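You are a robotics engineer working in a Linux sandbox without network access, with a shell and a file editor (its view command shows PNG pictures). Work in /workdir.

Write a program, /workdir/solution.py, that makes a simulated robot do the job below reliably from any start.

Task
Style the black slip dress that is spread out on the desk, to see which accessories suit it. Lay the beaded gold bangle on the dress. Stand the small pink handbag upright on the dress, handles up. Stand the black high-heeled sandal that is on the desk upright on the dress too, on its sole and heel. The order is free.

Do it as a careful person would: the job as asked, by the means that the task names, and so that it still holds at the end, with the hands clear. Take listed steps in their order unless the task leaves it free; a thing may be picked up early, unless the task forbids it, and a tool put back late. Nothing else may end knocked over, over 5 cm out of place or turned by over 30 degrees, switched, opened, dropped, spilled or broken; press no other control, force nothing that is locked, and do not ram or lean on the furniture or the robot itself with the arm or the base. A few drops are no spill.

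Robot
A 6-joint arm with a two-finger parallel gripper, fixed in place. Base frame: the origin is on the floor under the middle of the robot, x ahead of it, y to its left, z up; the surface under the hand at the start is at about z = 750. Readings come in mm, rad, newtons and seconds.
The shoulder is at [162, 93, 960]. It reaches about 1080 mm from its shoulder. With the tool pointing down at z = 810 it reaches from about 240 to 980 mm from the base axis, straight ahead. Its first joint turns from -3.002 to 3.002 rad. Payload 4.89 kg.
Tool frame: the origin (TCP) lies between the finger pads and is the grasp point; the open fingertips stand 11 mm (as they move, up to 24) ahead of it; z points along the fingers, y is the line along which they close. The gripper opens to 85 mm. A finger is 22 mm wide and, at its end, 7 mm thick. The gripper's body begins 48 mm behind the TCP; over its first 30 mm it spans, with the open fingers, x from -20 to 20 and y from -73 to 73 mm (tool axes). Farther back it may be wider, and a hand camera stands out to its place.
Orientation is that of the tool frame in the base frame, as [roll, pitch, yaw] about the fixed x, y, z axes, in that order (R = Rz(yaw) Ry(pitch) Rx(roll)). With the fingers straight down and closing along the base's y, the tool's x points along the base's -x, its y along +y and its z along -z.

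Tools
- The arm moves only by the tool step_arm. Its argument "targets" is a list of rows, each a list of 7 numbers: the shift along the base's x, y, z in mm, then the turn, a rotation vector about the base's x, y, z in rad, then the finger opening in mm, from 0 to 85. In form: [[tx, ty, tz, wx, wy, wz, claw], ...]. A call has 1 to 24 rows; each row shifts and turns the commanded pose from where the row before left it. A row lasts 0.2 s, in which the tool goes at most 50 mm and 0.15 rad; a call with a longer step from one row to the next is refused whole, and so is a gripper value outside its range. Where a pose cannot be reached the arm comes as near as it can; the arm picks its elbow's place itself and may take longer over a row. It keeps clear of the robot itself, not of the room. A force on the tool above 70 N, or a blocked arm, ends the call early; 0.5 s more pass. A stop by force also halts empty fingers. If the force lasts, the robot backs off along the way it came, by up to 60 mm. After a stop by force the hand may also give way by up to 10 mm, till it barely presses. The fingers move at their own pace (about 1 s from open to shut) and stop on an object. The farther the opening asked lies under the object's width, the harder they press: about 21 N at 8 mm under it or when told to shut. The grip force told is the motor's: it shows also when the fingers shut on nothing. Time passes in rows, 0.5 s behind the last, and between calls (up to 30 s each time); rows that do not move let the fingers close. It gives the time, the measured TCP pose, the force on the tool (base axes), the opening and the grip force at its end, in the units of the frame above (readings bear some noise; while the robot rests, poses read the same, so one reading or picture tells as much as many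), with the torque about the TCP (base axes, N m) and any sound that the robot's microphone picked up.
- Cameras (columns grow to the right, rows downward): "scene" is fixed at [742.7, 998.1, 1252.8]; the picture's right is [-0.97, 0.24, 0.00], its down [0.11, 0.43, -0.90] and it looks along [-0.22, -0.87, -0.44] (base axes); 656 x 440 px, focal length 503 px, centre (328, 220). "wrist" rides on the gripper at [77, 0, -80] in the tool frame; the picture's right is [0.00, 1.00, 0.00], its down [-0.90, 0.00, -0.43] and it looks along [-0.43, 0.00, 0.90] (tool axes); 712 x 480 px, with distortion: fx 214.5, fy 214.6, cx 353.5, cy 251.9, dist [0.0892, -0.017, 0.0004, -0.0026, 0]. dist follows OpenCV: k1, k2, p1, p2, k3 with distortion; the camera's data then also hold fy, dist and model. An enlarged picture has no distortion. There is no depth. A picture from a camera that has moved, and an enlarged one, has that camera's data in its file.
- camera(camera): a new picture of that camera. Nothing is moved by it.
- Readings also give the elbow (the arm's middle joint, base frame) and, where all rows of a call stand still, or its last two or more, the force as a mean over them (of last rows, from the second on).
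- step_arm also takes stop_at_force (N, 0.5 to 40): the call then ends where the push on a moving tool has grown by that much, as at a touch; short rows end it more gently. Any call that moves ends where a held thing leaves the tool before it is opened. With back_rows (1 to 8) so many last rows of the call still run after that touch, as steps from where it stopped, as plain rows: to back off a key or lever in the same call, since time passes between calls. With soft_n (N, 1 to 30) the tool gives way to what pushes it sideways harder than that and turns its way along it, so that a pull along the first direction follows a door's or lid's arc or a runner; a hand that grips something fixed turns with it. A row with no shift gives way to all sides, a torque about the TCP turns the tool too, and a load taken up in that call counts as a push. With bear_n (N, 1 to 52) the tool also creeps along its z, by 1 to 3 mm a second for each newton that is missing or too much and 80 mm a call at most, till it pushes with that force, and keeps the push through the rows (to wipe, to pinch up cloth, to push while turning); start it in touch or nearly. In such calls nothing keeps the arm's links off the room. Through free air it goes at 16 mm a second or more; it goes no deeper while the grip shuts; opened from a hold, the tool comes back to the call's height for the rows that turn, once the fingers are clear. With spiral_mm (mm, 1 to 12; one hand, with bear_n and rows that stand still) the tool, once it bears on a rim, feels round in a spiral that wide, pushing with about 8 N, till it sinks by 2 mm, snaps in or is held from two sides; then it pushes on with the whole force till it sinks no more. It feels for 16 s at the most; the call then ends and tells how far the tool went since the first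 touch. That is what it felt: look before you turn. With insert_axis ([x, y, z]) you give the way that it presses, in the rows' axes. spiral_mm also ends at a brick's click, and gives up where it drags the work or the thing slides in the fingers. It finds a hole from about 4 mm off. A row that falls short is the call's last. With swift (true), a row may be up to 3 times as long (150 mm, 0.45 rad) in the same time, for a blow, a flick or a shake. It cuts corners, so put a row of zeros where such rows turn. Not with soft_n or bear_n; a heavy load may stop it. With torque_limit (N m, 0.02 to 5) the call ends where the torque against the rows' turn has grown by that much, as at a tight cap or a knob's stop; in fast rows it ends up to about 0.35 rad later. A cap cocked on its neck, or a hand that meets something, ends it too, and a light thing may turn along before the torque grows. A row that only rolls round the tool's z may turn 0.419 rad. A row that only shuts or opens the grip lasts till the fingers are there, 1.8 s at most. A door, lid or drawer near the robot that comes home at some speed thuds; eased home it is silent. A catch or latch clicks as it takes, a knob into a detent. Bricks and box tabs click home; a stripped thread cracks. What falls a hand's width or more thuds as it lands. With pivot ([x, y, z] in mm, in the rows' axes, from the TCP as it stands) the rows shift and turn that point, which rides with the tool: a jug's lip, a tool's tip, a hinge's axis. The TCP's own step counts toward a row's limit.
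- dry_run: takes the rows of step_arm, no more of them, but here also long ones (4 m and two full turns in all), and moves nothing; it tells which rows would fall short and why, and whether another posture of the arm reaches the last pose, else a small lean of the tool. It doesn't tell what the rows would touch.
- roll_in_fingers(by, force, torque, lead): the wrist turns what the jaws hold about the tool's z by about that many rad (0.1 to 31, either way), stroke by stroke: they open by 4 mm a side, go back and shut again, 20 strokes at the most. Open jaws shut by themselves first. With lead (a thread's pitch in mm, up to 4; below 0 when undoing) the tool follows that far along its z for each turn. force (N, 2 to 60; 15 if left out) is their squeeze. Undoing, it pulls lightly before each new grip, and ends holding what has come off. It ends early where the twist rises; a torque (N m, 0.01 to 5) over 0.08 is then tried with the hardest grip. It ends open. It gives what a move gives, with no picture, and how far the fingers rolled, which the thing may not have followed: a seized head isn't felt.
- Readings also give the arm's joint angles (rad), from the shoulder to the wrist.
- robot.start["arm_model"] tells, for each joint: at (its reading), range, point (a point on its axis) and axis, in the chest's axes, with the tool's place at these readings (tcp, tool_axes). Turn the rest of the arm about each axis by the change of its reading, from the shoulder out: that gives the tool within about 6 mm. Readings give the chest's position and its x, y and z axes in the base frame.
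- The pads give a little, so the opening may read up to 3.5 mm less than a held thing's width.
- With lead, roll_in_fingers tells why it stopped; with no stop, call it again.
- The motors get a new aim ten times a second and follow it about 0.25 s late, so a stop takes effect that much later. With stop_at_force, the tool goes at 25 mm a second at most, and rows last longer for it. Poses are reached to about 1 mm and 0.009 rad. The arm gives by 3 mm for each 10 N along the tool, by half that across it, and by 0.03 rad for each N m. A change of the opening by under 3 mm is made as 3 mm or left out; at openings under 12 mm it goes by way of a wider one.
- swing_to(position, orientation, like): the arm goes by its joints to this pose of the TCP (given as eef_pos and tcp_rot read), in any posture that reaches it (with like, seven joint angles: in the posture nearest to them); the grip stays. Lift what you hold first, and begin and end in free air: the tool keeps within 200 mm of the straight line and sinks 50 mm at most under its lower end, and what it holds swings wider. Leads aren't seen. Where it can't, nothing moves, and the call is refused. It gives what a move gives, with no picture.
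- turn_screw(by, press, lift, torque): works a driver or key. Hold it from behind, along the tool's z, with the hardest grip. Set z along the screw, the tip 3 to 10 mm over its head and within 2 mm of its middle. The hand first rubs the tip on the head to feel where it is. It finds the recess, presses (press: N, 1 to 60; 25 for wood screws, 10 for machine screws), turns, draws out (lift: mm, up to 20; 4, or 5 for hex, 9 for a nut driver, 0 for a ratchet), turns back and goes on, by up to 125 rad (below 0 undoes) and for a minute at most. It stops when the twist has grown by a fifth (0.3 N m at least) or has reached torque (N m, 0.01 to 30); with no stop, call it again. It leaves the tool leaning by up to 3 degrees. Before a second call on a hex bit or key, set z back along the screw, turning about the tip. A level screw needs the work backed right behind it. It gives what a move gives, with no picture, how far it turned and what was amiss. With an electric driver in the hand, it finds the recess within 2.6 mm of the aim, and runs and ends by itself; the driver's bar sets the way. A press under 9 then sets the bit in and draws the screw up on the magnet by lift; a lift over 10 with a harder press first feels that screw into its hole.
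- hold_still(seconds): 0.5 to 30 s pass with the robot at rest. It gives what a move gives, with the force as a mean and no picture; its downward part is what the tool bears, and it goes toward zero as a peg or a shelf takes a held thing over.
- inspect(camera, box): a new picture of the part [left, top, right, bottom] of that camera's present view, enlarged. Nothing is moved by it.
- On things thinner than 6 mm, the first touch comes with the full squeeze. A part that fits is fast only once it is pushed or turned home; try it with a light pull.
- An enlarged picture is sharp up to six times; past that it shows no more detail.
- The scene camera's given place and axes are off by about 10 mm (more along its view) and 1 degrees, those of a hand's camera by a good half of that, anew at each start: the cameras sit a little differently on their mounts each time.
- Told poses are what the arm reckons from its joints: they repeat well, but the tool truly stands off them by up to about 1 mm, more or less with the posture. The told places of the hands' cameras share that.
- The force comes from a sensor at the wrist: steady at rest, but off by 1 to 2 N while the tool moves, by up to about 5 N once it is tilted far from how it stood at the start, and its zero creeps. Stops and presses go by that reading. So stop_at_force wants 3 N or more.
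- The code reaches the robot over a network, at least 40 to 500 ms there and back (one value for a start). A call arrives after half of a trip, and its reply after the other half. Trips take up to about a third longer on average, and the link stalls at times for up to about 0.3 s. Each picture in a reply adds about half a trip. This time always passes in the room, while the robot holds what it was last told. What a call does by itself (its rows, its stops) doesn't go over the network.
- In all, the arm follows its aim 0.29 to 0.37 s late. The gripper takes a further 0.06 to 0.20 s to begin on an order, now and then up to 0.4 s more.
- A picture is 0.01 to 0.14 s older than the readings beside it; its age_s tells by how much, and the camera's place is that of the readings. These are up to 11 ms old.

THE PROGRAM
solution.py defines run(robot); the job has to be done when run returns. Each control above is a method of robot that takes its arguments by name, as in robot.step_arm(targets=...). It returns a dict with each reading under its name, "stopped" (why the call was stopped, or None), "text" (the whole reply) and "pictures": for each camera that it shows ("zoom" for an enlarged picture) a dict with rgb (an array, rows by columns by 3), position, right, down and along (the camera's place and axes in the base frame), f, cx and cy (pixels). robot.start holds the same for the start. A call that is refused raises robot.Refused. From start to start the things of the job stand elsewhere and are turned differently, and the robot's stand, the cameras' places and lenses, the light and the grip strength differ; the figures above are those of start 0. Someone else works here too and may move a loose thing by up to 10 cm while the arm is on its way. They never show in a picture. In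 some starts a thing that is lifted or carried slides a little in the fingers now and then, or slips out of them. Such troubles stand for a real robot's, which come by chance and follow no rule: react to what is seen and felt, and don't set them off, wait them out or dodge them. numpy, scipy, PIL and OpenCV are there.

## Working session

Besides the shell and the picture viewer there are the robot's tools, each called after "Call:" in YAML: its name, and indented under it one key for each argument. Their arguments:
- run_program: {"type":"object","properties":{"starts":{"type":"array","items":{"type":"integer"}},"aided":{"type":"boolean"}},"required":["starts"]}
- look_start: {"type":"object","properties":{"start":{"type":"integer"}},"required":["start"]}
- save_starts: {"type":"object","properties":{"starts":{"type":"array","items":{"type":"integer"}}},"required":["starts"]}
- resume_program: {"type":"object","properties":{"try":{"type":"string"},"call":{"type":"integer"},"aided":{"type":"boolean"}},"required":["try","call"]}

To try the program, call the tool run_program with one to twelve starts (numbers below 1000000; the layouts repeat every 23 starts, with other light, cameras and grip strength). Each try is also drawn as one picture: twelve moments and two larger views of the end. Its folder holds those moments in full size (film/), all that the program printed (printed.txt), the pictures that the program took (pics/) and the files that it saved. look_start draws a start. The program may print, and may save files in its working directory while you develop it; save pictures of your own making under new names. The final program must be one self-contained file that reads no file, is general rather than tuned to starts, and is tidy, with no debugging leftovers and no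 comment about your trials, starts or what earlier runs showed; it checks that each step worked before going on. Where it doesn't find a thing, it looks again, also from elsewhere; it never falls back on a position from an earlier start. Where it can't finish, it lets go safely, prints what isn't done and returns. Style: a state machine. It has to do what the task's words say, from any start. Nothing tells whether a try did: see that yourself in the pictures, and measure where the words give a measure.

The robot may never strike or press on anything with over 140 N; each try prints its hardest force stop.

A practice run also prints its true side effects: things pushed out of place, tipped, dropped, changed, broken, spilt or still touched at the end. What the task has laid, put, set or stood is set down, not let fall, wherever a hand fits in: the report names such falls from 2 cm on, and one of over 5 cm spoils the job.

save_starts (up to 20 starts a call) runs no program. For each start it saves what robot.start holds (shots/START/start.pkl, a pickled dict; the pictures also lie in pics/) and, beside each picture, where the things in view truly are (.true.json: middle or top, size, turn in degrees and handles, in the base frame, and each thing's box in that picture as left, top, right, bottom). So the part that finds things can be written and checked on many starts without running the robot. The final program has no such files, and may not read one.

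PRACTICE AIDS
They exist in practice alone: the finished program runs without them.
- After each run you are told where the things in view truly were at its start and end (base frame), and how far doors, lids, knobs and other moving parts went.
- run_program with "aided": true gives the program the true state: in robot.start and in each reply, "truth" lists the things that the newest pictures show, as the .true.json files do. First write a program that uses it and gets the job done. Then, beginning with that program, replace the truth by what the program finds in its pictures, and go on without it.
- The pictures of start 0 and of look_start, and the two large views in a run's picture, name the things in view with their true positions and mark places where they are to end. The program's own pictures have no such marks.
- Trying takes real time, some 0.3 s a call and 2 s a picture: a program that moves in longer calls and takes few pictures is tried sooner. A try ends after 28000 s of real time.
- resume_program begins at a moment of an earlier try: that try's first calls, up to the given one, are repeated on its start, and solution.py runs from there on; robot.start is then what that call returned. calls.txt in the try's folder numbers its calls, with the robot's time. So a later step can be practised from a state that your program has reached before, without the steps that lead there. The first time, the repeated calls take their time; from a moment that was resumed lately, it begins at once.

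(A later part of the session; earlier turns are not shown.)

Call:
run_program:
  starts: [23,24,25,26,27,28,29,30,31,32,33,34]
  aided: true

```text
start 23: the program ran to its end; ended at 154 s after 88 calls; force stops 0; side effects: none; picture: runs/007_start23/film.png
truly, at the start (base frame, mm): beaded bangle middle [551.0, 491.0, 755.0], turned 16.0 degrees; slip dress middle [905.0, -1.0, 752.0], its own corners (two of the hem, then the upper outer ends) [[675.0, -373.0, 751.0], [1134.0, -374.0, 751.0], [1013.0, 549.0, 751.0], [798.0, 549.0, 751.0]], the middle of its top edge [905.0, 349.0, 751.0], 100% lying open; small handbag middle [438.0, -218.0, 876.0], turned -180.0 degrees; black evening sandal middle [559.0, 152.0, 833.0], turned 175.0 degrees
truly, at the end (base frame, mm): beaded bangle middle [921.0, 261.0, 759.0], turned 45.0 degrees; slip dress middle [905.0, -1.0, 752.0], its own corners (two of the hem, then the upper outer ends) [[675.0, -373.0, 751.0], [1134.0, -374.0, 751.0], [1013.0, 549.0, 751.0], [798.0, 549.0, 751.0]], the middle of its top edge [905.0, 349.0, 751.0], 100% lying open; small handbag middle [860.0, -163.0, 878.0], turned -180.0 degrees; black evening sandal middle [801.0, 109.0, 836.0], turned 175.0 degrees
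truly, parts that move: jewellery box lid turns from 0 (shut) to 105 (open) degrees: -0 at the start, -0 to -0 on the way, -0 at the end; notebook cover turns from 178 (shut) to 0 (open) degrees: 0 at the start, 0 to 0 on the way, 0 at the end

start 24: the program ran to its end; ended at 151 s after 88 calls; force stops 0; side effects: none; picture: runs/007_start24/film.png
truly, at the start (base frame, mm): beaded bangle middle [582.0, 98.0, 755.0], turned 87.0 degrees; slip dress middle [905.0, 49.0, 752.0], its own corners (two of the hem, then the upper outer ends) [[675.0, -323.0, 751.0], [1134.0, -324.0, 751.0], [1013.0, 599.0, 751.0], [798.0, 599.0, 751.0]], the middle of its top edge [905.0, 399.0, 751.0], 100% lying open; small handbag middle [531.0, -85.0, 876.0], turned 129.0 degrees; black evening sandal middle [441.0, 191.0, 833.0], turned -1.0 degrees
truly, at the end (base frame, mm): beaded bangle middle [875.0, 326.0, 759.0], turned 86.0 degrees; slip dress middle [905.0, 48.0, 752.0], its own corners (two of the hem, then the upper outer ends) [[675.0, -323.0, 751.0], [1135.0, -324.0, 751.0], [1013.0, 598.0, 751.0], [797.0, 596.0, 751.0]], the middle of its top edge [904.0, 398.0, 751.0], 100% lying open; small handbag middle [884.0, -115.0, 878.0], turned 129.0 degrees; black evening sandal middle [799.0, 161.0, 836.0], turned -2.0 degrees

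start 25: the program ran to its end; ended at 202 s after 111 calls; force stops 0; side effects: none; picture: runs/007_start25/film.png
truly, at the start (base frame, mm): beaded bangle middle [555.0, 237.0, 755.0], turned -100.0 degrees; slip dress middle [955.0, -1.0, 752.0], its own corners (two of the hem, then the upper outer ends) [[725.0, -373.0, 751.0], [1184.0, -374.0, 751.0], [1063.0, 549.0, 751.0], [848.0, 549.0, 751.0]], the middle of its top edge [955.0, 349.0, 751.0], 100% lying open; small handbag middle [612.0, -346.0, 876.0], turned -161.0 degrees; black evening sandal middle [595.0, 87.0, 833.0], turned -80.0 degrees
truly, at the end (base frame, mm): beaded bangle middle [889.0, 296.0, 759.0], turned -100.0 degrees; slip dress middle [1003.0, -14.0, 753.0], its own corners (two of the hem, then the upper outer ends) [[700.0, -289.0, 751.0], [1173.0, -395.0, 751.0], [1068.0, 504.0, 751.0], [828.0, 460.0, 751.0]], the middle of its top edge [1017.0, 310.0, 751.0], 95% lying open; small handbag middle [880.0, -145.0, 878.0], turned 180.0 degrees; black evening sandal middle [893.0, 122.0, 834.0], turned -109.0 degrees; jewellery box lid middle [819.0, 700.0, 804.0], turned to -0.0 degrees (shut 0.0, open 105.0)
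truly, parts that move: jewellery box lid turns from 0 (shut) to 105 (open) degrees: -0 at the start, -0 to -0 on the way, -0 at the end

start 26: the program ran to its end; ended at 138 s after 88 calls; force stops 0; side effects: none; picture: runs/007_start26/film.png
truly, at the start (base frame, mm): beaded bangle middle [571.0, 423.0, 755.0], turned -52.0 degrees; slip dress middle [905.0, -1.0, 752.0], its own corners (two of the hem, then the upper outer ends) [[675.0, -373.0, 751.0], [1134.0, -374.0, 751.0], [1013.0, 549.0, 751.0], [798.0, 549.0, 751.0]], the middle of its top edge [905.0, 349.0, 751.0], 100% lying open; small handbag middle [538.0, -199.0, 876.0], turned -100.0 degrees; black evening sandal middle [577.0, 23.0, 833.0], turned -157.0 degrees
truly, at the end (base frame, mm): beaded bangle middle [934.0, 286.0, 759.0], turned 1.0 degrees; slip dress middle [903.0, -2.0, 752.0], its own corners (two of the hem, then the upper outer ends) [[670.0, -373.0, 751.0], [1134.0, -374.0, 751.0], [1013.0, 546.0, 751.0], [797.0, 546.0, 751.0]], the middle of its top edge [907.0, 346.0, 751.0], 100% lying open; small handbag middle [879.0, -164.0, 878.0], turned -100.0 degrees; black evening sandal middle [891.0, 108.0, 836.0], turned -157.0 degrees
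truly, parts that move: jewellery box lid turns from 0 (shut) to 105 (open) degrees: -0 at the start, -0 to -0 on the way, -0 at the end; notebook cover turns from 178 (shut) to 0 (open) degrees: 0 at the start, 0 to 0 on the way, 0 at the end

start 27: the program ran to its end; ended at 134 s after 88 calls; force stops 0; side effects: none; picture: runs/007_start27/film.png
truly, at the start (base frame, mm): beaded bangle middle [549.0, 402.0, 755.0], turned -46.0 degrees; slip dress middle [855.0, -51.0, 752.0], its own corners (two of the hem, then the upper outer ends) [[625.0, -423.0, 751.0], [1084.0, -424.0, 751.0], [963.0, 499.0, 751.0], [748.0, 499.0, 751.0]], the middle of its top edge [855.0, 299.0, 751.0], 100% lying open; small handbag middle [500.0, -509.0, 876.0], turned 127.0 degrees; black evening sandal middle [472.0, -52.0, 833.0], turned -141.0 degrees; open notebook middle [490.0, 675.0, 755.0], turned 0.0 degrees; jewellery box lid middle [719.0, 650.0, 804.0], turned to -0.0 degrees (shut 0.0, open 105.0); jewellery box middle [720.0, 650.0, 775.0], turned 0.0 degrees; green pen middle [513.0, 736.0, 763.0], turned -1.0 degrees
truly, at the end (base frame, mm): beaded bangle middle [925.0, 231.0, 759.0], turned -47.0 degrees; slip dress middle [855.0, -51.0, 752.0], its own corners (two of the hem, then the upper outer ends) [[625.0, -423.0, 751.0], [1084.0, -424.0, 751.0], [963.0, 498.0, 751.0], [748.0, 499.0, 751.0]], the middle of its top edge [855.0, 299.0, 751.0], 100% lying open; small handbag middle [844.0, -210.0, 878.0], turned 127.0 degrees; black evening sandal middle [853.0, 64.0, 836.0], turned -141.0 degrees
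truly, parts that move: jewellery box lid turns from 0 (shut) to 105 (open) degrees: -0 at the start, -0 to -0 on the way, -0 at the end; lint roller drum turns from 0 (shut) to 360 (open) degrees: 0 at the start, 0 to 0 on the way, 0 at the end; notebook cover turns from 178 (shut) to 0 (open) degrees: 0 at the start, 0 to 0 on the way, 0 at the end

start 28: the program crashed; ended at 88 s after 61 calls; force stops 0; side effects: evening sandal r tipped; evening sandal r was dropped, not set down; black evening sandal was let fall 7 cm into its place; picture: runs/007_start28/film.png
truly, at the start (base frame, mm): beaded bangle middle [556.0, 506.0, 755.0], turned -113.0 degrees; slip dress middle [955.0, 49.0, 752.0], its own corners (two of the hem, then the upper outer ends) [[725.0, -323.0, 751.0], [1184.0, -324.0, 751.0], [1063.0, 599.0, 751.0], [848.0, 599.0, 751.0]], the middle of its top edge [955.0, 399.0, 751.0], 100% lying open; small handbag middle [674.0, -374.0, 876.0], turned -1.0 degrees; black evening sandal middle [556.0, -117.0, 833.0], turned 127.0 degrees
truly, at the end (base frame, mm): beaded bangle middle [556.0, 506.0, 755.0], turned -113.0 degrees; slip dress middle [955.0, 49.0, 752.0], its own corners (two of the hem, then the upper outer ends) [[725.0, -323.0, 751.0], [1184.0, -324.0, 751.0], [1063.0, 599.0, 751.0], [848.0, 599.0, 751.0]], the middle of its top edge [955.0, 399.0, 751.0], 100% lying open; small handbag middle [844.0, -96.0, 878.0], turned -1.0 degrees; black evening sandal middle [559.0, 21.0, 788.0], turned 76.0 degrees
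    held sandal [562.0, 16.0, 794.0] 97.0 80 [717.0, 872.0]
Traceback (most recent call last):
  File "solution.py", line 614, in run
    h = backed_off(g, thing.rise)
  File "solution.py", line 82, in backed_off
    result[..., :3] -= distance * tool_axes(result)[..., 2]
    ~~~~~~^^^^^^^^^
IndexError: too many indices for array: array is 0-dimensional, but 1 were indexed

start 29: the program ran to its end; ended at 160 s after 88 calls; force stops 0; side effects: none; picture: runs/007_start29/film.png
truly, at the start (base frame, mm): beaded bangle middle [601.0, 287.0, 755.0], turned 96.0 degrees; slip dress middle [905.0, -51.0, 752.0], its own corners (two of the hem, then the upper outer ends) [[675.0, -423.0, 751.0], [1134.0, -424.0, 751.0], [1013.0, 499.0, 751.0], [798.0, 499.0, 751.0]], the middle of its top edge [905.0, 299.0, 751.0], 100% lying open; small handbag middle [548.0, -447.0, 876.0], turned -133.0 degrees; black evening sandal middle [494.0, -27.0, 833.0], turned -151.0 degrees
truly, at the end (base frame, mm): beaded bangle middle [949.0, 232.0, 759.0], turned 156.0 degrees; slip dress middle [904.0, -51.0, 752.0], its own corners (two of the hem, then the upper outer ends) [[673.0, -421.0, 751.0], [1134.0, -424.0, 751.0], [1012.0, 499.0, 751.0], [798.0, 499.0, 751.0]], the middle of its top edge [905.0, 299.0, 751.0], 100% lying open; small handbag middle [848.0, -206.0, 878.0], turned -133.0 degrees; black evening sandal middle [906.0, 64.0, 836.0], turned -151.0 degrees
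truly, parts that move: jewellery box lid turns from 0 (shut) to 105 (open) degrees: -0 at the start, -0 to -0 on the way, -0 at the end
    held bangle [949.0, 231.0, 784.0] 156.0 9 [771.0, 798.0]
    held bangle [949.0, 232.0, 761.0] 156.0 8 [748.0, 774.0]

start 30: the program ran to its end; ended at 156 s after 108 calls; force stops 0; side effects: none; picture: runs/007_start30/film.png
truly, at the start (base frame, mm): beaded bangle middle [485.0, 317.0, 755.0], turned -93.0 degrees; slip dress middle [955.0, -1.0, 752.0], its own corners (two of the hem, then the upper outer ends) [[725.0, -373.0, 751.0], [1184.0, -374.0, 751.0], [1063.0, 549.0, 751.0], [848.0, 549.0, 751.0]], the middle of its top edge [955.0, 349.0, 751.0], 100% lying open; small handbag middle [560.0, -445.0, 876.0], turned -98.0 degrees; black evening sandal middle [624.0, 49.0, 833.0], turned 160.0 degrees
truly, at the end (base frame, mm): beaded bangle middle [875.0, 323.0, 759.0], turned -93.0 degrees; slip dress middle [954.0, -1.0, 752.0], its own corners (two of the hem, then the upper outer ends) [[723.0, -372.0, 751.0], [1184.0, -374.0, 751.0], [1063.0, 549.0, 751.0], [847.0, 547.0, 751.0]], the middle of its top edge [955.0, 350.0, 751.0], 100% lying open; small handbag middle [881.0, -150.0, 878.0], turned -131.0 degrees; black evening sandal middle [892.0, 110.0, 836.0], turned 175.0 degrees; jewellery box lid middle [819.0, 700.0, 804.0], turned to -0.0 degrees (shut 0.0, open 105.0)
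truly, parts that move: lint roller drum turns from 0 (shut) to 360 (open) degrees: 0 at the start, 0 to 0 on the way, 0 at the end; jewellery box lid turns from 0 (shut) to 105 (open) degrees: -0 at the start, -0 to -0 on the way, -0 at the end

start 31: the program ran to its end; ended at 151 s after 88 calls; force stops 0; side effects: none; picture: runs/007_start31/film.png
truly, at the start (base frame, mm): beaded bangle middle [570.0, 400.0, 755.0], turned 118.0 degrees; slip dress middle [955.0, 49.0, 752.0], its own corners (two of the hem, then the upper outer ends) [[725.0, -323.0, 751.0], [1184.0, -324.0, 751.0], [1063.0, 599.0, 751.0], [848.0, 599.0, 751.0]], the middle of its top edge [955.0, 399.0, 751.0], 100% lying open; small handbag middle [613.0, -237.0, 876.0], turned -109.0 degrees; black evening sandal middle [540.0, 61.0, 833.0], turned -45.0 degrees
truly, at the end (base frame, mm): beaded bangle middle [871.0, 356.0, 759.0], turned 148.0 degrees; slip dress middle [953.0, 48.0, 752.0], its own corners (two of the hem, then the upper outer ends) [[719.0, -322.0, 751.0], [1184.0, -324.0, 751.0], [1063.0, 598.0, 751.0], [847.0, 594.0, 751.0]], the middle of its top edge [954.0, 397.0, 751.0], 100% lying open; small handbag middle [887.0, -96.0, 878.0], turned -109.0 degrees; black evening sandal middle [854.0, 161.0, 836.0], turned -15.0 degrees; jewellery box lid middle [819.0, 750.0, 804.0], turned to -0.0 degrees (shut 0.0, open 105.0)
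truly, parts that move: jewellery box lid turns from 0 (shut) to 105 (open) degrees: -0 at the start, -0 to -0 on the way, -0 at the end

start 32: the program ran to its end; ended at 160 s after 112 calls; force stops 0; side effects: none; picture: runs/007_start32/film.png
truly, at the start (base frame, mm): beaded bangle middle [464.0, 314.0, 755.0], turned 119.0 degrees; slip dress middle [855.0, -51.0, 752.0], its own corners (two of the hem, then the upper outer ends) [[625.0, -423.0, 751.0], [1084.0, -424.0, 751.0], [963.0, 499.0, 751.0], [748.0, 499.0, 751.0]], the middle of its top edge [855.0, 299.0, 751.0], 100% lying open; small handbag middle [433.0, -321.0, 876.0], turned 151.0 degrees; black evening sandal middle [491.0, -54.0, 833.0], turned 92.0 degrees
truly, at the end (base frame, mm): beaded bangle middle [776.0, 222.0, 759.0], turned 111.0 degrees; slip dress middle [855.0, -51.0, 752.0], its own corners (two of the hem, then the upper outer ends) [[625.0, -423.0, 751.0], [1084.0, -424.0, 751.0], [963.0, 499.0, 751.0], [747.0, 496.0, 751.0]], the middle of its top edge [855.0, 299.0, 751.0], 100% lying open; small handbag middle [817.0, -217.0, 878.0], turned 151.0 degrees; black evening sandal middle [807.0, 56.0, 836.0], turned 125.0 degrees
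truly, parts that move: jewellery box lid turns from 0 (shut) to 105 (open) degrees: -0 at the start, -0 to -0 on the way, -0 at the end

start 33: the program ran to its end; ended at 137 s after 88 calls; force stops 0; side effects: none; picture: runs/007_start33/film.png
truly, at the start (base frame, mm): beaded bangle middle [544.0, 502.0, 755.0], turned 14.0 degrees; slip dress middle [905.0, 49.0, 752.0], its own corners (two of the hem, then the upper outer ends) [[675.0, -323.0, 751.0], [1134.0, -324.0, 751.0], [1013.0, 599.0, 751.0], [798.0, 599.0, 751.0]], the middle of its top edge [905.0, 399.0, 751.0], 100% lying open; small handbag middle [563.0, -173.0, 876.0], turned -45.0 degrees; black evening sandal middle [586.0, 73.0, 833.0], turned -19.0 degrees
truly, at the end (base frame, mm): beaded bangle middle [826.0, 342.0, 759.0], turned -16.0 degrees; slip dress middle [904.0, 47.0, 752.0], its own corners (two of the hem, then the upper outer ends) [[674.0, -324.0, 751.0], [1134.0, -324.0, 751.0], [1013.0, 596.0, 751.0], [798.0, 595.0, 751.0]], the middle of its top edge [903.0, 395.0, 751.0], 100% lying open; small handbag middle [887.0, -107.0, 878.0], turned -45.0 degrees; black evening sandal middle [870.0, 163.0, 836.0], turned -19.0 degrees; jewellery box lid middle [769.0, 750.0, 804.0], turned to -0.0 degrees (shut 0.0, open 105.0)
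truly, parts that move: jewellery box lid turns from 0 (shut) to 105 (open) degrees: -0 at the start, -0 to -0 on the way, -0 at the end; notebook cover turns from 178 (shut) to 0 (open) degrees: 0 at the start, 0 to 0 on the way, 0 at the end

start 34: the program ran to its end; ended at 140 s after 88 calls; force stops 0; side effects: none; picture: runs/007_start34/film.png
truly, at the start (base frame, mm): beaded bangle middle [477.0, 232.0, 755.0], turned -27.0 degrees; slip dress middle [905.0, -1.0, 752.0], its own corners (two of the hem, then the upper outer ends) [[675.0, -373.0, 751.0], [1134.0, -374.0, 751.0], [1013.0, 549.0, 751.0], [798.0, 549.0, 751.0]], the middle of its top edge [905.0, 349.0, 751.0], 100% lying open; small handbag middle [505.0, -278.0, 876.0], turned -131.0 degrees; black evening sandal middle [536.0, 28.0, 833.0], turned 60.0 degrees
truly, at the end (base frame, mm): beaded bangle middle [886.0, 276.0, 759.0], turned -49.0 degrees; slip dress middle [903.0, 0.0, 752.0], its own corners (two of the hem, then the upper outer ends) [[674.0, -371.0, 751.0], [1134.0, -374.0, 751.0], [1013.0, 548.0, 751.0], [797.0, 549.0, 751.0]], the middle of its top edge [905.0, 349.0, 751.0], 100% lying open; small handbag middle [859.0, -148.0, 878.0], turned -130.0 degrees; black evening sandal middle [810.0, 125.0, 836.0], turned 14.0 degrees
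```

```bash
cd /workdir; ls; ls src dev runs; wc -l src/*.py dev/*.py
```

```text
dev
mont.py
pics
runs
shots
solution.py
src
start0
v
dev:
bagrect.py
base.py
calib.py
carve.py
job_aided.py
job_sandal.py
ld.py
t1.py
t2.py
t3.py
t4.py

runs:
002_start5
003_start2
003_start3
004_start2
005_start0
005_start1
005_start4
005_start5
005_start7
005_start9
006_start5
007_start23
007_start24
007_start25
007_start26
007_start27
007_start28
007_start29
007_start30
007_start31
007_start32
007_start33
007_start34

src:
p1_head.py
p2_shapes.py
p3_arm.py
p4_camera.py
p5_vision.py
p6_plan.py
  108 src/p1_head.py
   72 src/p2_shapes.py
  124 src/p3_arm.py
  118 src/p4_camera.py
   34 src/p5_vision.py
  122 src/p6_plan.py
   22 dev/bagrect.py
   77 dev/base.py
   54 dev/calib.py
   40 dev/carve.py
   64 dev/job_aided.py
   26 dev/job_sandal.py
   38 dev/ld.py
   13 dev/t1.py
   25 dev/t2.py
    6 dev/t3.py
    9 dev/t4.py
  952 total
```

```bash
cd /workdir; cat src/p1_head.py src/p2_shapes.py src/p3_arm.py
```

```text
"""Sets a handbag, a sandal and a bangle on the dress that is spread out on the desk.

The hand camera surveys the desk, and measured models of the three things are
fitted to its pictures. A state machine then takes one thing after the other,
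carries it low to a free spot on the dress, sets it down by feel and looks at
the result. Lengths are in mm, angles in rad, forces in N.

A tool pose is [x, y, z, yaw, lean]: yaw is the heading of the tool's x axis (it
is not wrapped, as the wrist cannot turn endlessly) and lean tips the fingers
toward that axis. A thing's place is [x, y, heading] on the desk.
"""
from dataclasses import dataclass

import cv2
import numpy as np
from scipy import ndimage
from scipy.optimize import least_squares
from scipy.spatial import cKDTree
from scipy.spatial.transform import Rotation

DESK_Z = 750.0
TRAVEL_Z = 1070.0
CARRY_LIFT = 32.0
OPEN = 85.0
MAX_ROWS = 24


def tool_pose(x, y, z, yaw_deg, lean_deg):
    return np.array([x, y, z, np.radians(yaw_deg), np.radians(lean_deg)], float)


SURVEY_POSES = [tool_pose(*p) for p in (
    (570, -400, 1190, 180, 0), (670, -190, 1200, 180, -12), (590, 20, 1200, 180, 10),
    (670, 230, 1200, 180, -12), (570, 430, 1190, 180, 0))]
SEARCH_POSES = [tool_pose(*p) for p in (
    (470, -480, 1200, 180, 0), (700, -300, 1170, 150, -20), (450, 0, 1200, 180, 0),
    (740, 50, 1170, 180, -20), (700, 350, 1170, 210, -20), (470, 520, 1200, 180, 0))]


# ---------------------------------------------------------------- geometry

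def unit(v):
    return v / np.linalg.norm(v, axis=-1, keepdims=True)


def wrap(angle):
    return (angle + np.pi) % (2 * np.pi) - np.pi


def grid(*axes):
    """All combinations of the given values, one to a row."""
    return np.stack(np.meshgrid(*axes, indexing="ij"), -1).reshape(-1, len(axes))


def turned(vectors, places):
    """Vectors (k, 3) of a thing's frame in base axes, for places (..., 3): (..., k, 3)."""
    heading = np.asarray(places)[..., 2, None]
    c, s = np.cos(heading), np.sin(heading)
    x, y, z = vectors.T
    return np.stack([c * x - s * y, s * x + c * y, z + 0 * c], -1)


def placed(points, places):
    """Points (k, 3) of a thing's frame in the base frame, for places (..., 3): (..., k, 3)."""
    origin = np.asarray(places) * [1, 1, 0] + [0, 0, DESK_Z]
    return turned(points, places) + origin[..., None, :]


def tool_axes(poses):
    """The tool's x, y and z axes as matrix columns, for poses (..., 5)."""
    yaw, lean = poses[..., 3], poses[..., 4]
    ahead = np.stack([np.cos(yaw), np.sin(yaw), 0 * yaw], -1)
    side = np.stack([np.sin(yaw), -np.cos(yaw), 0 * yaw], -1)
    up = np.array([0.0, 0.0, 1.0])
    c, s = np.cos(lean)[..., None], np.sin(lean)[..., None]
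    return np.stack([c * ahead + s * up, side, s * ahead - c * up], -1)


def backed_off(poses, distance):
    """The poses drawn back along the fingers."""
    result = np.array(poses, float)
    result[..., :3] -= distance * tool_axes(result)[..., 2]
    return result


def raised(poses, height):
    return poses + np.array([0, 0, height, 0, 0])


def steps_between(start, end, mm, rad):
    """Evenly spaced poses after start, up to and including end."""
    change = end - start
    count = max(1, np.linalg.norm(change[:3]) / mm, np.linalg.norm(change[3:]) / rad)
    return np.linspace(start, end, int(np.ceil(count)) + 1)[1:]


def path_through(poses, mm, rad):
    return np.vstack([steps_between(a, b, mm, rad) for a, b in zip(poses, poses[1:])])


def resampled(corners, spacing):
    """Evenly spaced points along a polyline."""
    corners = np.asarray(corners, float)
    run = np.r_[0, np.cumsum(np.linalg.norm(np.diff(corners, axis=0), axis=1))]
    at = np.linspace(0, run[-1], max(2, round(run[-1] / spacing) + 1))
    return np.stack([np.interp(at, run, column) for column in corners.T], -1)


# ---------------------------------------------------------------- the things' shapes
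# A thing's frame stands on the desk under its middle, with x along its length.

# Sandal's sole from heel to toe: x, right edge, left edge, height of the insole.
SOLE = np.array([
    [-119, -10, 5, 80], [-112, -22, 17, 80], [-100, -27, 22, 80], [-80, -29.5, 25, 78],
    [-60, -29.5, 25, 69], [-40, -29.5, 25, 56], [-20, -31, 27, 41], [0, -34.5, 31, 27],
    [20, -39, 36, 16], [45, -41, 39, 8], [65, -38, 38, 7], [82, -32, 35, 7],
    [100, -22, 28, 7], [114, -10, 19, 7], [121, 1, 9, 7]], float)
# Bag's body from bottom to top: height, half length, half thickness at the ends and in the middle.
BAG_BODY = np.array([
    [2, 93, 27, 35], [15, 97, 30, 38], [70, 96, 29, 38], [130, 91, 25, 33], [174, 82, 19, 26]], float)
BANGLE_RADIUS = 32.5


def sole_points(x, across, beyond=0.0):
    """Points on the insole: across runs from -1 to 1 between its edges, beyond adds mm."""
    right, left, height = (np.interp(x, SOLE[:, 0], SOLE[:, i]) for i in (1, 2, 3))
    y = (left + right) / 2 + across * (left - right) / 2 + beyond * np.sign(across)
    return np.stack([x, y, height], -1)


def sandal_straps():
    arc = np.linspace(0, np.pi, 15)
    straps = []
    for x, rise in ((20.0, 35), (83.0, 21)):
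        strap = sole_points(np.full_like(arc, x), np.cos(arc), 0.0)
        strap[:, 2] += rise * np.sin(arc)
        straps.append(strap)
    return np.vstack(straps)


def sandal_back():
    """Ankle ring, heel cup and heel."""
    angle = np.linspace(0, 2 * np.pi, 24, endpoint=False)
    ring = np.stack([-82 + 35.5 * np.cos(angle), -2.5 + 29 * np.sin(angle),
                     146.5 - 16.5 * np.cos(angle)], -1)
    cup = [resampled([[-117 + abs(y) / 2, y - 2.5, 88], [-117, y / 4 - 2.5, 155]], 14)
           for y in (-16, 0, 16)]
    return np.vstack([ring, *cup, resampled([[-97, -2.5, 6], [-97, -2.5, 66]], 12)])


def sandal_cloud():
    x, across = grid(np.linspace(-119, 121, 21), [-1, 0, 1]).T
    return np.vstack([sole_points(x, across), sandal_straps(), sandal_back()])


def bag_outline(height, count=9):
    """The body's closed outline at a height."""
    length, end, middle = (np.interp(height, BAG_BODY[:, 0], BAG_BODY[:, i]) for i in (1, 2, 3))
    t = np.linspace(-1, 1, count)
    side = np.stack([length * t, middle - (middle - end) * t ** 4, height + 0 * t], -1)
    return np.vstack([side, side * [-1, -1, 1], side[:1]])


def bag_handle(side):
    arc = np.linspace(0, np.pi, 25)
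    rise = np.sin(arc) ** 0.85
    bow = np.stack([59 * np.cos(arc), side * (31.5 - 9.7 * rise), 168 + 79 * rise], -1)
    return np.vstack([[56, side * 34, 138], bow, [-56, side * 34, 138]])


def bag_cloud():
    rings = [resampled(bag_outline(height), 20) for height in np.linspace(2, 174, 8)]
    return np.vstack(rings + [resampled(bag_handle(side), 12) for side in (-1, 1)])


def circle(radius, height, count=24):
    angle = np.linspace(0, 2 * np.pi, count, endpoint=False)
    return np.stack([radius * np.cos(angle), radius * np.sin(angle), height + 0 * angle], -1)


# ---------------------------------------------------------------- the arm

BASE_AXIS = np.array([60.0, 0.0, 960.0])
UPPER_ARM, FOREARM, SIDE_OFFSET, WRIST_LINK, HAND_LENGTH = 425.0, 392.0, 134.0, 100.0, 242.0
ROLL_LIMIT = 2.92


def hand_spheres(opening):
    """Spheres (x, y, z, radius) in the tool frame that cover the hand and its camera."""
    half = opening / 2
    sided = [(half + 4, 8, 12), (half + 4, -8, 13), (half + 12, -28, 17),
             (half * 0.6 + 26, -54, 23), (half * 0.4 + 30, -80, 26)]
    spheres = [(0, side * y, z, r) for y, z, r in sided for side in (-1, 1)]
    spheres += [(0, 0, -72, 26), (0, 0, -112, 42), (0, 0, -150, 42), (0, 0, -195, 47),
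                (0, 0, -250, 55), (82, 0, -90, 22), (55, 0, -105, 16), (-45, 0, -98, 22)]
    return np.array(spheres, float)


class Posture:
    """Where the arm's links lie for tool poses (n, 5), and how much reach and roll is left."""

    def __init__(self, poses):
        self.poses = poses = np.atleast_2d(poses)
        self.axes = tool_axes(poses)
        fingers = self.axes[..., 2]
        wrist = poses[:, :3] - HAND_LENGTH * fingers - BASE_AXIS
        distance = np.maximum(np.hypot(wrist[:, 0], wrist[:, 1]), SIDE_OFFSET + 1)
        pan = np.arctan2(wrist[:, 1], wrist[:, 0]) - np.arcsin(SIDE_OFFSET / distance)
        left = np.stack([-np.sin(pan), np.cos(pan), 0 * pan], -1)
        outward = unit(np.cross(fingers, left))
        forearm_end = wrist - WRIST_LINK * outward - SIDE_OFFSET * left
        span = np.linalg.norm(forearm_end, axis=1)
        self.spare_reach = np.minimum(UPPER_ARM + FOREARM - span, distance - 230)

        x_axis = self.axes[..., 0]
        roll = np.arctan2((np.cross(-outward, x_axis) * fingers).sum(1), (-outward * x_axis).sum(1))
        rough_roll = np.pi + pan - poses[:, 3]
        self.spare_roll = ROLL_LIMIT - abs(rough_roll + wrap(roll - rough_roll))

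        along = (span ** 2 + UPPER_ARM ** 2 - FOREARM ** 2) / (2 * span)
        rise = np.sqrt(np.maximum(UPPER_ARM ** 2 - along ** 2, 0))
        way = unit(forearm_end)
        elbow = along[:, None] * way + rise[:, None] * np.cross(way, left)
        links = [(wrist - WRIST_LINK * outward * t, 50) for t in (0.5, 1.0, 1.2)]
        links += [(forearm_end + side * left, 50) for side in (-15, 35, 85)]
        links += [(forearm_end + t * (elbow - forearm_end), 45) for t in np.arange(0.12, 0.9, 0.12)]
        links += [(elbow + side * left, 65) for side in (0, 70, 140)]
        self.link_centres = np.stack([centre for centre, _ in links], 1) + BASE_AXIS
        self.link_radii = np.array([radius for _, radius in links], float)

    def feasible(self, reach=12.0):
        return (self.spare_reach >= reach) & (self.spare_roll >= 0)

    def clearance(self, obstacles, opening, load=None):
        """For each pose, the gap from arm, hand and load (tool frame points) to the obstacles."""
        hand = hand_spheres(opening)
        if load is not None:
            hand = np.vstack([hand, np.c_[load, np.full(len(load), 6.0)]])
        centres = self.poses[:, None, :3] + np.einsum("nij,kj->nki", self.axes, hand[:, :3])
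        centres = np.concatenate([centres, self.link_centres], 1)
        gaps = obstacles.query(centres, distance_upper_bound=170)[0] - np.r_[hand[:, 3], self.link_radii]
        return np.minimum(gaps.min(1), 100.0)


def within_reach(pose):
    """The pose, drawn toward the robot as far as is needed to reach it."""
    inward = np.r_[unit(BASE_AXIS[:2] - pose[:2]), 0, 0, 0]
    options = pose + np.arange(0, 300, 5.0)[:, None] * inward
    return options[np.argmax(Posture(options).spare_reach >= 12)]


class Arm:
    """Moves the tool and keeps the newest readings."""

    def __init__(self, robot):
        self.robot = robot
        self.reading = robot.start
        self.opening = OPEN

    @property
    def rotation(self):
        return Rotation.from_euler("xyz", self.reading["tcp_rot"])

    @property
    def pose(self):
        axes = self.rotation.as_matrix()
        joints = self.reading["joint angles"]
        rough_yaw = np.pi + joints[0] - joints[-1]
        yaw = rough_yaw + wrap(np.arctan2(axes[0, 1], -axes[1, 1]) - rough_yaw)
        return np.r_[self.reading["eef_pos"], yaw, np.arctan2(axes[2, 0], -axes[2, 2])]

    @property
    def width(self):
        return self.reading["gripper_width"]

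    def is_at(self, pose):
        miss = self.pose - pose
        return np.linalg.norm(miss[:3]) < 6 and np.linalg.norm(miss[3:]) < 0.05

    def follow(self, poses, mm=45.0, rad=0.13, touch=None):
        """Goes through the poses, mm and rad to a row; tells whether it arrived unhindered."""
        position, rotation = self.pose[:3], self.rotation
        rows = []
        for pose in path_through([self.pose, *poses], mm, rad):
            turn = (Rotation.from_matrix(tool_axes(pose)) * rotation.inv()).as_rotvec()
            turn *= min(1.0, 0.148 / max(np.linalg.norm(turn), 1e-9))
            rows.append([float(v) for v in (*(pose[:3] - position), *turn, self.opening)])
            position, rotation = pose[:3], Rotation.from_rotvec(turn) * rotation
        guard = {} if touch is None else {"stop_at_force": touch}
        for first in range(0, len(rows), MAX_ROWS):
            self.reading = self.robot.step_arm(targets=rows[first:first + MAX_ROWS], **guard)
            if self.reading["stopped"]:
                return False
        return self.is_at(poses[-1])

    def set_jaws(self, opening):
        self.opening = opening
        self.reading = self.robot.step_arm(targets=[[0.0] * 6 + [float(opening)]])

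    def upward_force(self):
        self.reading = self.robot.hold_still(seconds=0.5)
        return self.reading["force"][2]
```

```bash
cd /workdir; cat src/p4_camera.py src/p5_vision.py src/p6_plan.py
```

```text
# ---------------------------------------------------------------- the hand camera

CAMERA_PLACE = np.array([76.4, 0.0, -80.6])
CAMERA_AXES = np.array([[0, 1, 0], [-0.9026, 0, -0.4305], [-0.4305, 0, 0.9026]]).T
# One half of the open gripper's outline as the hand camera sees it, in the tool frame.
HAND_OUTLINE = (
    [(-10.4, 42.5, -27.5), (-8.7, 42.5, 8.3), (8.6, 42.5, 8.6)],
    [(7, 53.8, 3), (7, 55.7, -2.2), (7, 55.7, -25.2)],
    [(19.5, 45.3, -36.2), (19.5, 48.5, -38), (19.5, 49.2, -41.9)],
    [(19.5, 18.3, -63.4), (19.5, 29.9, -49.9)],
    [(12, 0, -52.7), (12, 7.5, -50.6), (12, 14.9, -50.6)])


def sampled(image, pixels):
    """The image's values at pixels (..., 2), interpolated."""
    count = pixels.size // 2
    flat = np.resize(pixels.astype(np.float32), (count // 1024 + 1, 1024, 2))
    values = cv2.remap(image, flat, None, cv2.INTER_LINEAR, borderMode=cv2.BORDER_REPLICATE)
    return values.reshape(-1, *image.shape[2:])[:count].reshape(pixels.shape[:-1] + image.shape[2:])


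def blurred(image, sigma):
    return cv2.GaussianBlur(image.astype(np.float32), (0, 0), sigma)


def across(pixels, pixels_ahead):
    """Unit normals, in the picture, of lines that run from pixels toward pixels_ahead."""
    return unit((pixels_ahead - pixels)[..., ::-1] * [1, -1] + 1e-6)


def climb(score, start, step, rounds):
    """Pattern search for the best score: halves its step whenever no neighbour is better."""
    best = np.array(start, float)
    offsets = grid(*[[0, -1, 1] if size else [0] for size in step]) * step
    for _ in range(10 * rounds):
        scores = score(best + offsets)
        best = best + offsets[np.argmax(scores)]
        if np.argmax(scores) == 0:
            offsets, rounds = offsets / 2, rounds - 1
        if rounds == 0:
            break
    return best, scores.max()


class Lens:
    def __init__(self, picture):
        self.focal = np.array([picture["f"], picture.get("fy", picture["f"])], np.float32)
        self.centre = np.array([picture["cx"], picture["cy"]], np.float32)
        self.dist = [float(k) for k in picture.get("dist", np.zeros(5))]

    def pixels(self, local):
        """Columns and rows of points in the camera's frame; far outside for those beside or behind it."""
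        local = local.astype(np.float32)
        depth = np.maximum(local[..., 2], 1e-3)
        x, y = local[..., 0] / depth, local[..., 1] / depth
        r2 = np.minimum(x * x + y * y, 4)
        k1, k2, p1, p2, k3 = self.dist
        gain = 1 + r2 * (k1 + r2 * (k2 + r2 * k3))
        x, y = np.clip(x, -3, 3), np.clip(y, -3, 3)
        bent = np.stack([x * gain + 2 * p1 * x * y + p2 * (r2 + 2 * x * x),
                         y * gain + 2 * p2 * x * y + p1 * (r2 + 2 * y * y)], -1)
        return bent * self.focal + self.centre


def find_mount(pictures):
    """How far the camera sits from its told place (camera axes), from the open gripper's outline."""
    lens = Lens(pictures[0])
    image = blurred(np.log(np.mean([picture["rgb"] for picture in pictures], (0, 3)) + 20), 1.0)
    lines = [resampled(line, 1.5) for line in HAND_OUTLINE]
    lines += [line[::-1] * [1, -1, 1] for line in lines]
    starts, ends = ((np.vstack([line[part] for line in lines]) - CAMERA_PLACE) @ CAMERA_AXES
                    for part in (np.s_[:-1], np.s_[1:]))

    def contrast(mounts):
        a, b = lens.pixels(starts - mounts[:, None]), lens.pixels(ends - mounts[:, None])
        middle, outward = (a + b) / 2, 2.0 * across(a, b)
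        return np.tanh((sampled(image, middle + outward) - sampled(image, middle - outward)) / 0.5).mean(1)

    mounts = grid(np.arange(-18, 18.1), np.arange(-18, 18.1), np.arange(-26, 26.1, 2))
    fits = np.concatenate([contrast(part) for part in np.array_split(mounts, 20)])
    mount, fit = climb(contrast, mounts[np.argmax(fits)], [0.5, 0.5, 1], 3)
    return mount if fit > 0.35 else np.zeros(3)


class View:
    """One picture of the hand camera."""

    def __init__(self, picture, opening, mount):
        self.rgb = picture["rgb"]
        self.lens = Lens(picture)
        told_axes = np.array([picture["right"], picture["down"], picture["along"]], float).T
        self.axes = Rotation.from_matrix(told_axes).as_matrix()
        self.position = np.array(picture["position"], float) + self.axes @ mount
        self.clear = self.beside_the_hand(opening, mount)

    def beside_the_hand(self, opening, mount):
        """A mask of the pixels that the gripper does not cover."""
        half, ahead = opening / 2, (OPEN - opening) * 0.22
        boxes = [((-14, 14), (half - 3, half + 16), (-32, min(13 + ahead, 26))),
                 ((-21, 22), (half * 0.5 - 8, half + 16), (-66, min(-30 + ahead, -18))),
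                 ((-15, 16), (half, 80), (-80, -32)), ((-38, 38), (-30, 30), (-76, -60)),
                 ((-15, 15), (-20, 20), (-60, -48))]
        mask = np.ones(self.rgb.shape[:2], np.uint8)
        for box in boxes:
            for side in (-1, 1):
                corners = (grid(*box) * [1, side, 1] - CAMERA_PLACE) @ CAMERA_AXES - mount
                cv2.fillConvexPoly(mask, cv2.convexHull(self.lens.pixels(corners).astype(np.int32)), 0)
        return mask.astype(bool)

    def pixels(self, points):
        """Where base frame points show in the picture, and whether each lies in the clear view."""
        pixels = self.lens.pixels((points - self.position) @ self.axes)
        height, width = self.clear.shape
        inside = np.clip(pixels, 1, [width - 2, height - 2])
        index = (inside + 0.5).astype(np.int32)
        return pixels, (inside == pixels).all(-1) & self.clear[index[..., 1], index[..., 0]]


# ---------------------------------------------------------------- finding the dress

class Dress:
    """The dress as a map of the desk: how far inside the cloth each cell lies."""

    CELL = 5.0
    XS, YS = np.arange(350, 1300, CELL), np.arange(-750, 800, CELL)

    def __init__(self, views):
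        cells = grid(self.XS, self.YS, [DESK_Z + 2])
        dark, seen_count = np.zeros(len(cells)), np.zeros(len(cells))
        for view in views:
            pixels, seen = view.pixels(cells)
            colour = sampled(view.rgb, pixels).astype(float)
            white = np.percentile(view.rgb[view.clear].min(1), 90)
            dark += seen & (colour.max(1) < 0.42 * white) & (colour[:, 0] < 1.5 * colour[:, 1] + 12)
            seen_count += seen
        cloth = (dark > 0.45 * seen_count).reshape(len(self.XS), len(self.YS))
        cloth = ndimage.binary_opening(cloth, iterations=4)
        labels, count = ndimage.label(cloth)
        if count:
            cloth = ndimage.binary_fill_holes(labels == 1 + np.argmax(np.bincount(labels.ravel())[1:]))
        self.depth = ndimage.distance_transform_edt(np.pad(cloth, 1))[1:-1, 1:-1] * self.CELL
        self.cells = cells[cloth.ravel(), :2]

    def is_plausible(self):
        return self.depth.max() > 110

    def margin(self, points):
        """How far inside the cloth the outermost of the points (..., k, 3) lies."""
        index = [(points[..., 0] - self.XS[0]) / self.CELL, (points[..., 1] - self.YS[0]) / self.CELL]
        return ndimage.map_coordinates(self.depth, index, order=1).min(-1)


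# ---------------------------------------------------------------- the things and their grasps

@dataclass
class Thing:
    name: str
    cloud: np.ndarray       # points all over it
    grip: tuple             # where the TCP holds it
    lean: float             # of the tool in that grasp
    symmetry: int           # how many headings are grasped alike
    opening: float          # of the jaws on the way in
    widths: tuple           # between which the jaws stop on it
    weight: float
    rise: float             # how far back the fingers are clear of it
    station: float          # its share of the way along the dress, from the robot's right
    place: np.ndarray = None
    tries: int = 0

    def grasp(self, places):
        """The tool poses that hold the thing at these places."""
        places = np.asarray(places, float)
        tcp = placed(np.array([self.grip]), places)[..., 0, :]
        return np.concatenate([tcp, places[..., 2:], np.full_like(places[..., 2:], self.lean)], -1)

    def as_load(self):
        """The cloud in the frame of the tool that holds it."""
        return (self.cloud - self.grip) @ tool_axes(self.grasp(np.zeros(3)))


def things_of_the_job():
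    """Tallest first: the arm passes above the others while it holds the bag's handles."""
    return [
        Thing("handbag", bag_cloud(), grip=(0, 0, 241), lean=0.0, symmetry=2, opening=OPEN,
              widths=(44, 64), weight=4.3, rise=70, station=0.33),
        Thing("sandal", sandal_cloud(), grip=(-33, -2, 50), lean=-0.52, symmetry=1, opening=OPEN,
              widths=(48, 72), weight=2.3, rise=120, station=0.68),
        Thing("bangle", circle(BANGLE_RADIUS + 5, 8), grip=(0, -31.5, 26), lean=0.0, symmetry=12,
              opening=48, widths=(7, 22), weight=0.4, rise=70, station=0.9)]


# ---------------------------------------------------------------- planning

def obstacles_of(things):
    clouds = [placed(thing.cloud, thing.place) for thing in things if thing.place is not None]
    return cKDTree(np.vstack(clouds + [np.zeros((1, 3))]))


def crowding(clearance, comfortable=45.0):
    return np.maximum(comfortable - clearance, 0) ** 2


def plan_grasp(thing, obstacles, yaw_now):
    """The best grasp pose, or None. The jaws turn a thing that they meet slightly askew."""
    options = grid(np.arange(-thing.symmetry, 2 * thing.symmetry + 1) * 2 * np.pi / thing.symmetry,
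                   np.radians([0, -4, 4, -8, 8, -12, 12, -15, 15]))
    poses = thing.grasp(thing.place + options[:, :1] * [0, 0, 1])
    poses[:, 3] += options[:, 1]
    usable, clearance = np.ones(len(poses), bool), np.full(len(poses), np.inf)
    for distance in np.linspace(0, thing.rise, 4):
        posture = Posture(backed_off(poses, distance))
        usable &= posture.feasible(reach=4)
        clearance = np.minimum(clearance, posture.clearance(obstacles, thing.opening))
    cost = (crowding(clearance) + 4000 * abs(options[:, 1]) + 40 * abs(poses[:, 3] - np.pi)
            + 60 * abs(poses[:, 3] - yaw_now))
    usable &= clearance > 2
    return poses[np.argmin(np.where(usable, cost, np.inf))] if usable.any() else None


def plan_spots(thing, dress, obstacles, yaw_now):
    """Tool poses that set the thing down wholly on the dress, the best first."""
    low, high = dress.cells.min(0), dress.cells.max(0)
    places = grid(np.arange(low[0], high[0], 15), np.arange(low[1], high[1], 15),
                  yaw_now + np.radians(np.arange(-180, 181, 15) if thing.symmetry < 4 else [-60, -30, 0, 30, 60]))
    poses = thing.grasp(places)
    hover = Posture(backed_off(poses, thing.rise))
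    kept = hover.feasible() & (hover.spare_roll > 0.05) & Posture(poses).feasible(reach=25)
    places, poses = places[kept], poses[kept]
    margin = dress.margin(placed(thing.cloud[::3], places))
    kept = margin > 15
    places, poses, margin = places[kept], poses[kept], margin[kept]
    station = np.quantile(dress.cells[:, 1], thing.station)
    cost = crowding(margin, 55) + 0.25 * (places[:, 1] - station) ** 2 + 150 * abs(places[:, 2] - yaw_now)
    kept = np.argsort(cost)[:4000]
    poses, cost = poses[kept], cost[kept]
    clearance = np.minimum(Posture(poses).clearance(obstacles, thing.opening, thing.as_load()[::2]),
                           Posture(backed_off(poses, thing.rise / 2)).clearance(obstacles, thing.opening))
    order = np.argsort(cost + 2 * crowding(clearance, 65))
    return poses[order[clearance[order] > 15]]


def plan_carry(thing, start, end, obstacles):
    """Poses of a level way from start to end that keeps hand and load clear, or None."""
    load = thing.as_load()[::2]
    least = min(12.0, Posture(start).clearance(obstacles, thing.widths[1], load)[0] - 3)
    best, best_cost = None, np.inf
    for share, aside, turn in grid([0.5, 0.15, 0.85], [0, -70, 70, -140, 140], [0.5, 0, 1]):
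        via = start + (end - start) * [share, 0.5, 0.5, turn, 0.5] + [0, aside, 0, 0, 0]
        detour = np.linalg.norm(via[:3] - start[:3]) + np.linalg.norm(end[:3] - via[:3])
        cost = detour + 20 * abs(turn - 0.4)
        if cost >= best_cost:
            continue
        posture = Posture(path_through([start, via, end], 15, 0.1))
        clearance = posture.clearance(obstacles, thing.widths[1], load)
        cost += crowding(clearance).sum() / 10
        if cost < best_cost and clearance.min() > least and posture.feasible(reach=2).all():
            best, best_cost = [via, end], cost
    return best


def plan_travel(start, end):
    """Poses of a way for the empty hand that passes above everything."""
    above = [within_reach(raised(pose, max(TRAVEL_Z - pose[2], 0))) for pose in (start, end)]
    way = [up for up, pose in zip(above, (start, end)) if pose[2] < TRAVEL_Z - 10]
    return way + [end]


def viewpoint(place, aside):
    """A pose that looks down at a place from the robot's side, and from so far to its left."""
    x = max(place[0] - 110, 480.0)
    lean = -np.arctan2(place[0] - x + 77, 450) + 0.1
    return within_reach(np.array([x, place[1] + aside, 1150, np.pi, lean]))
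```

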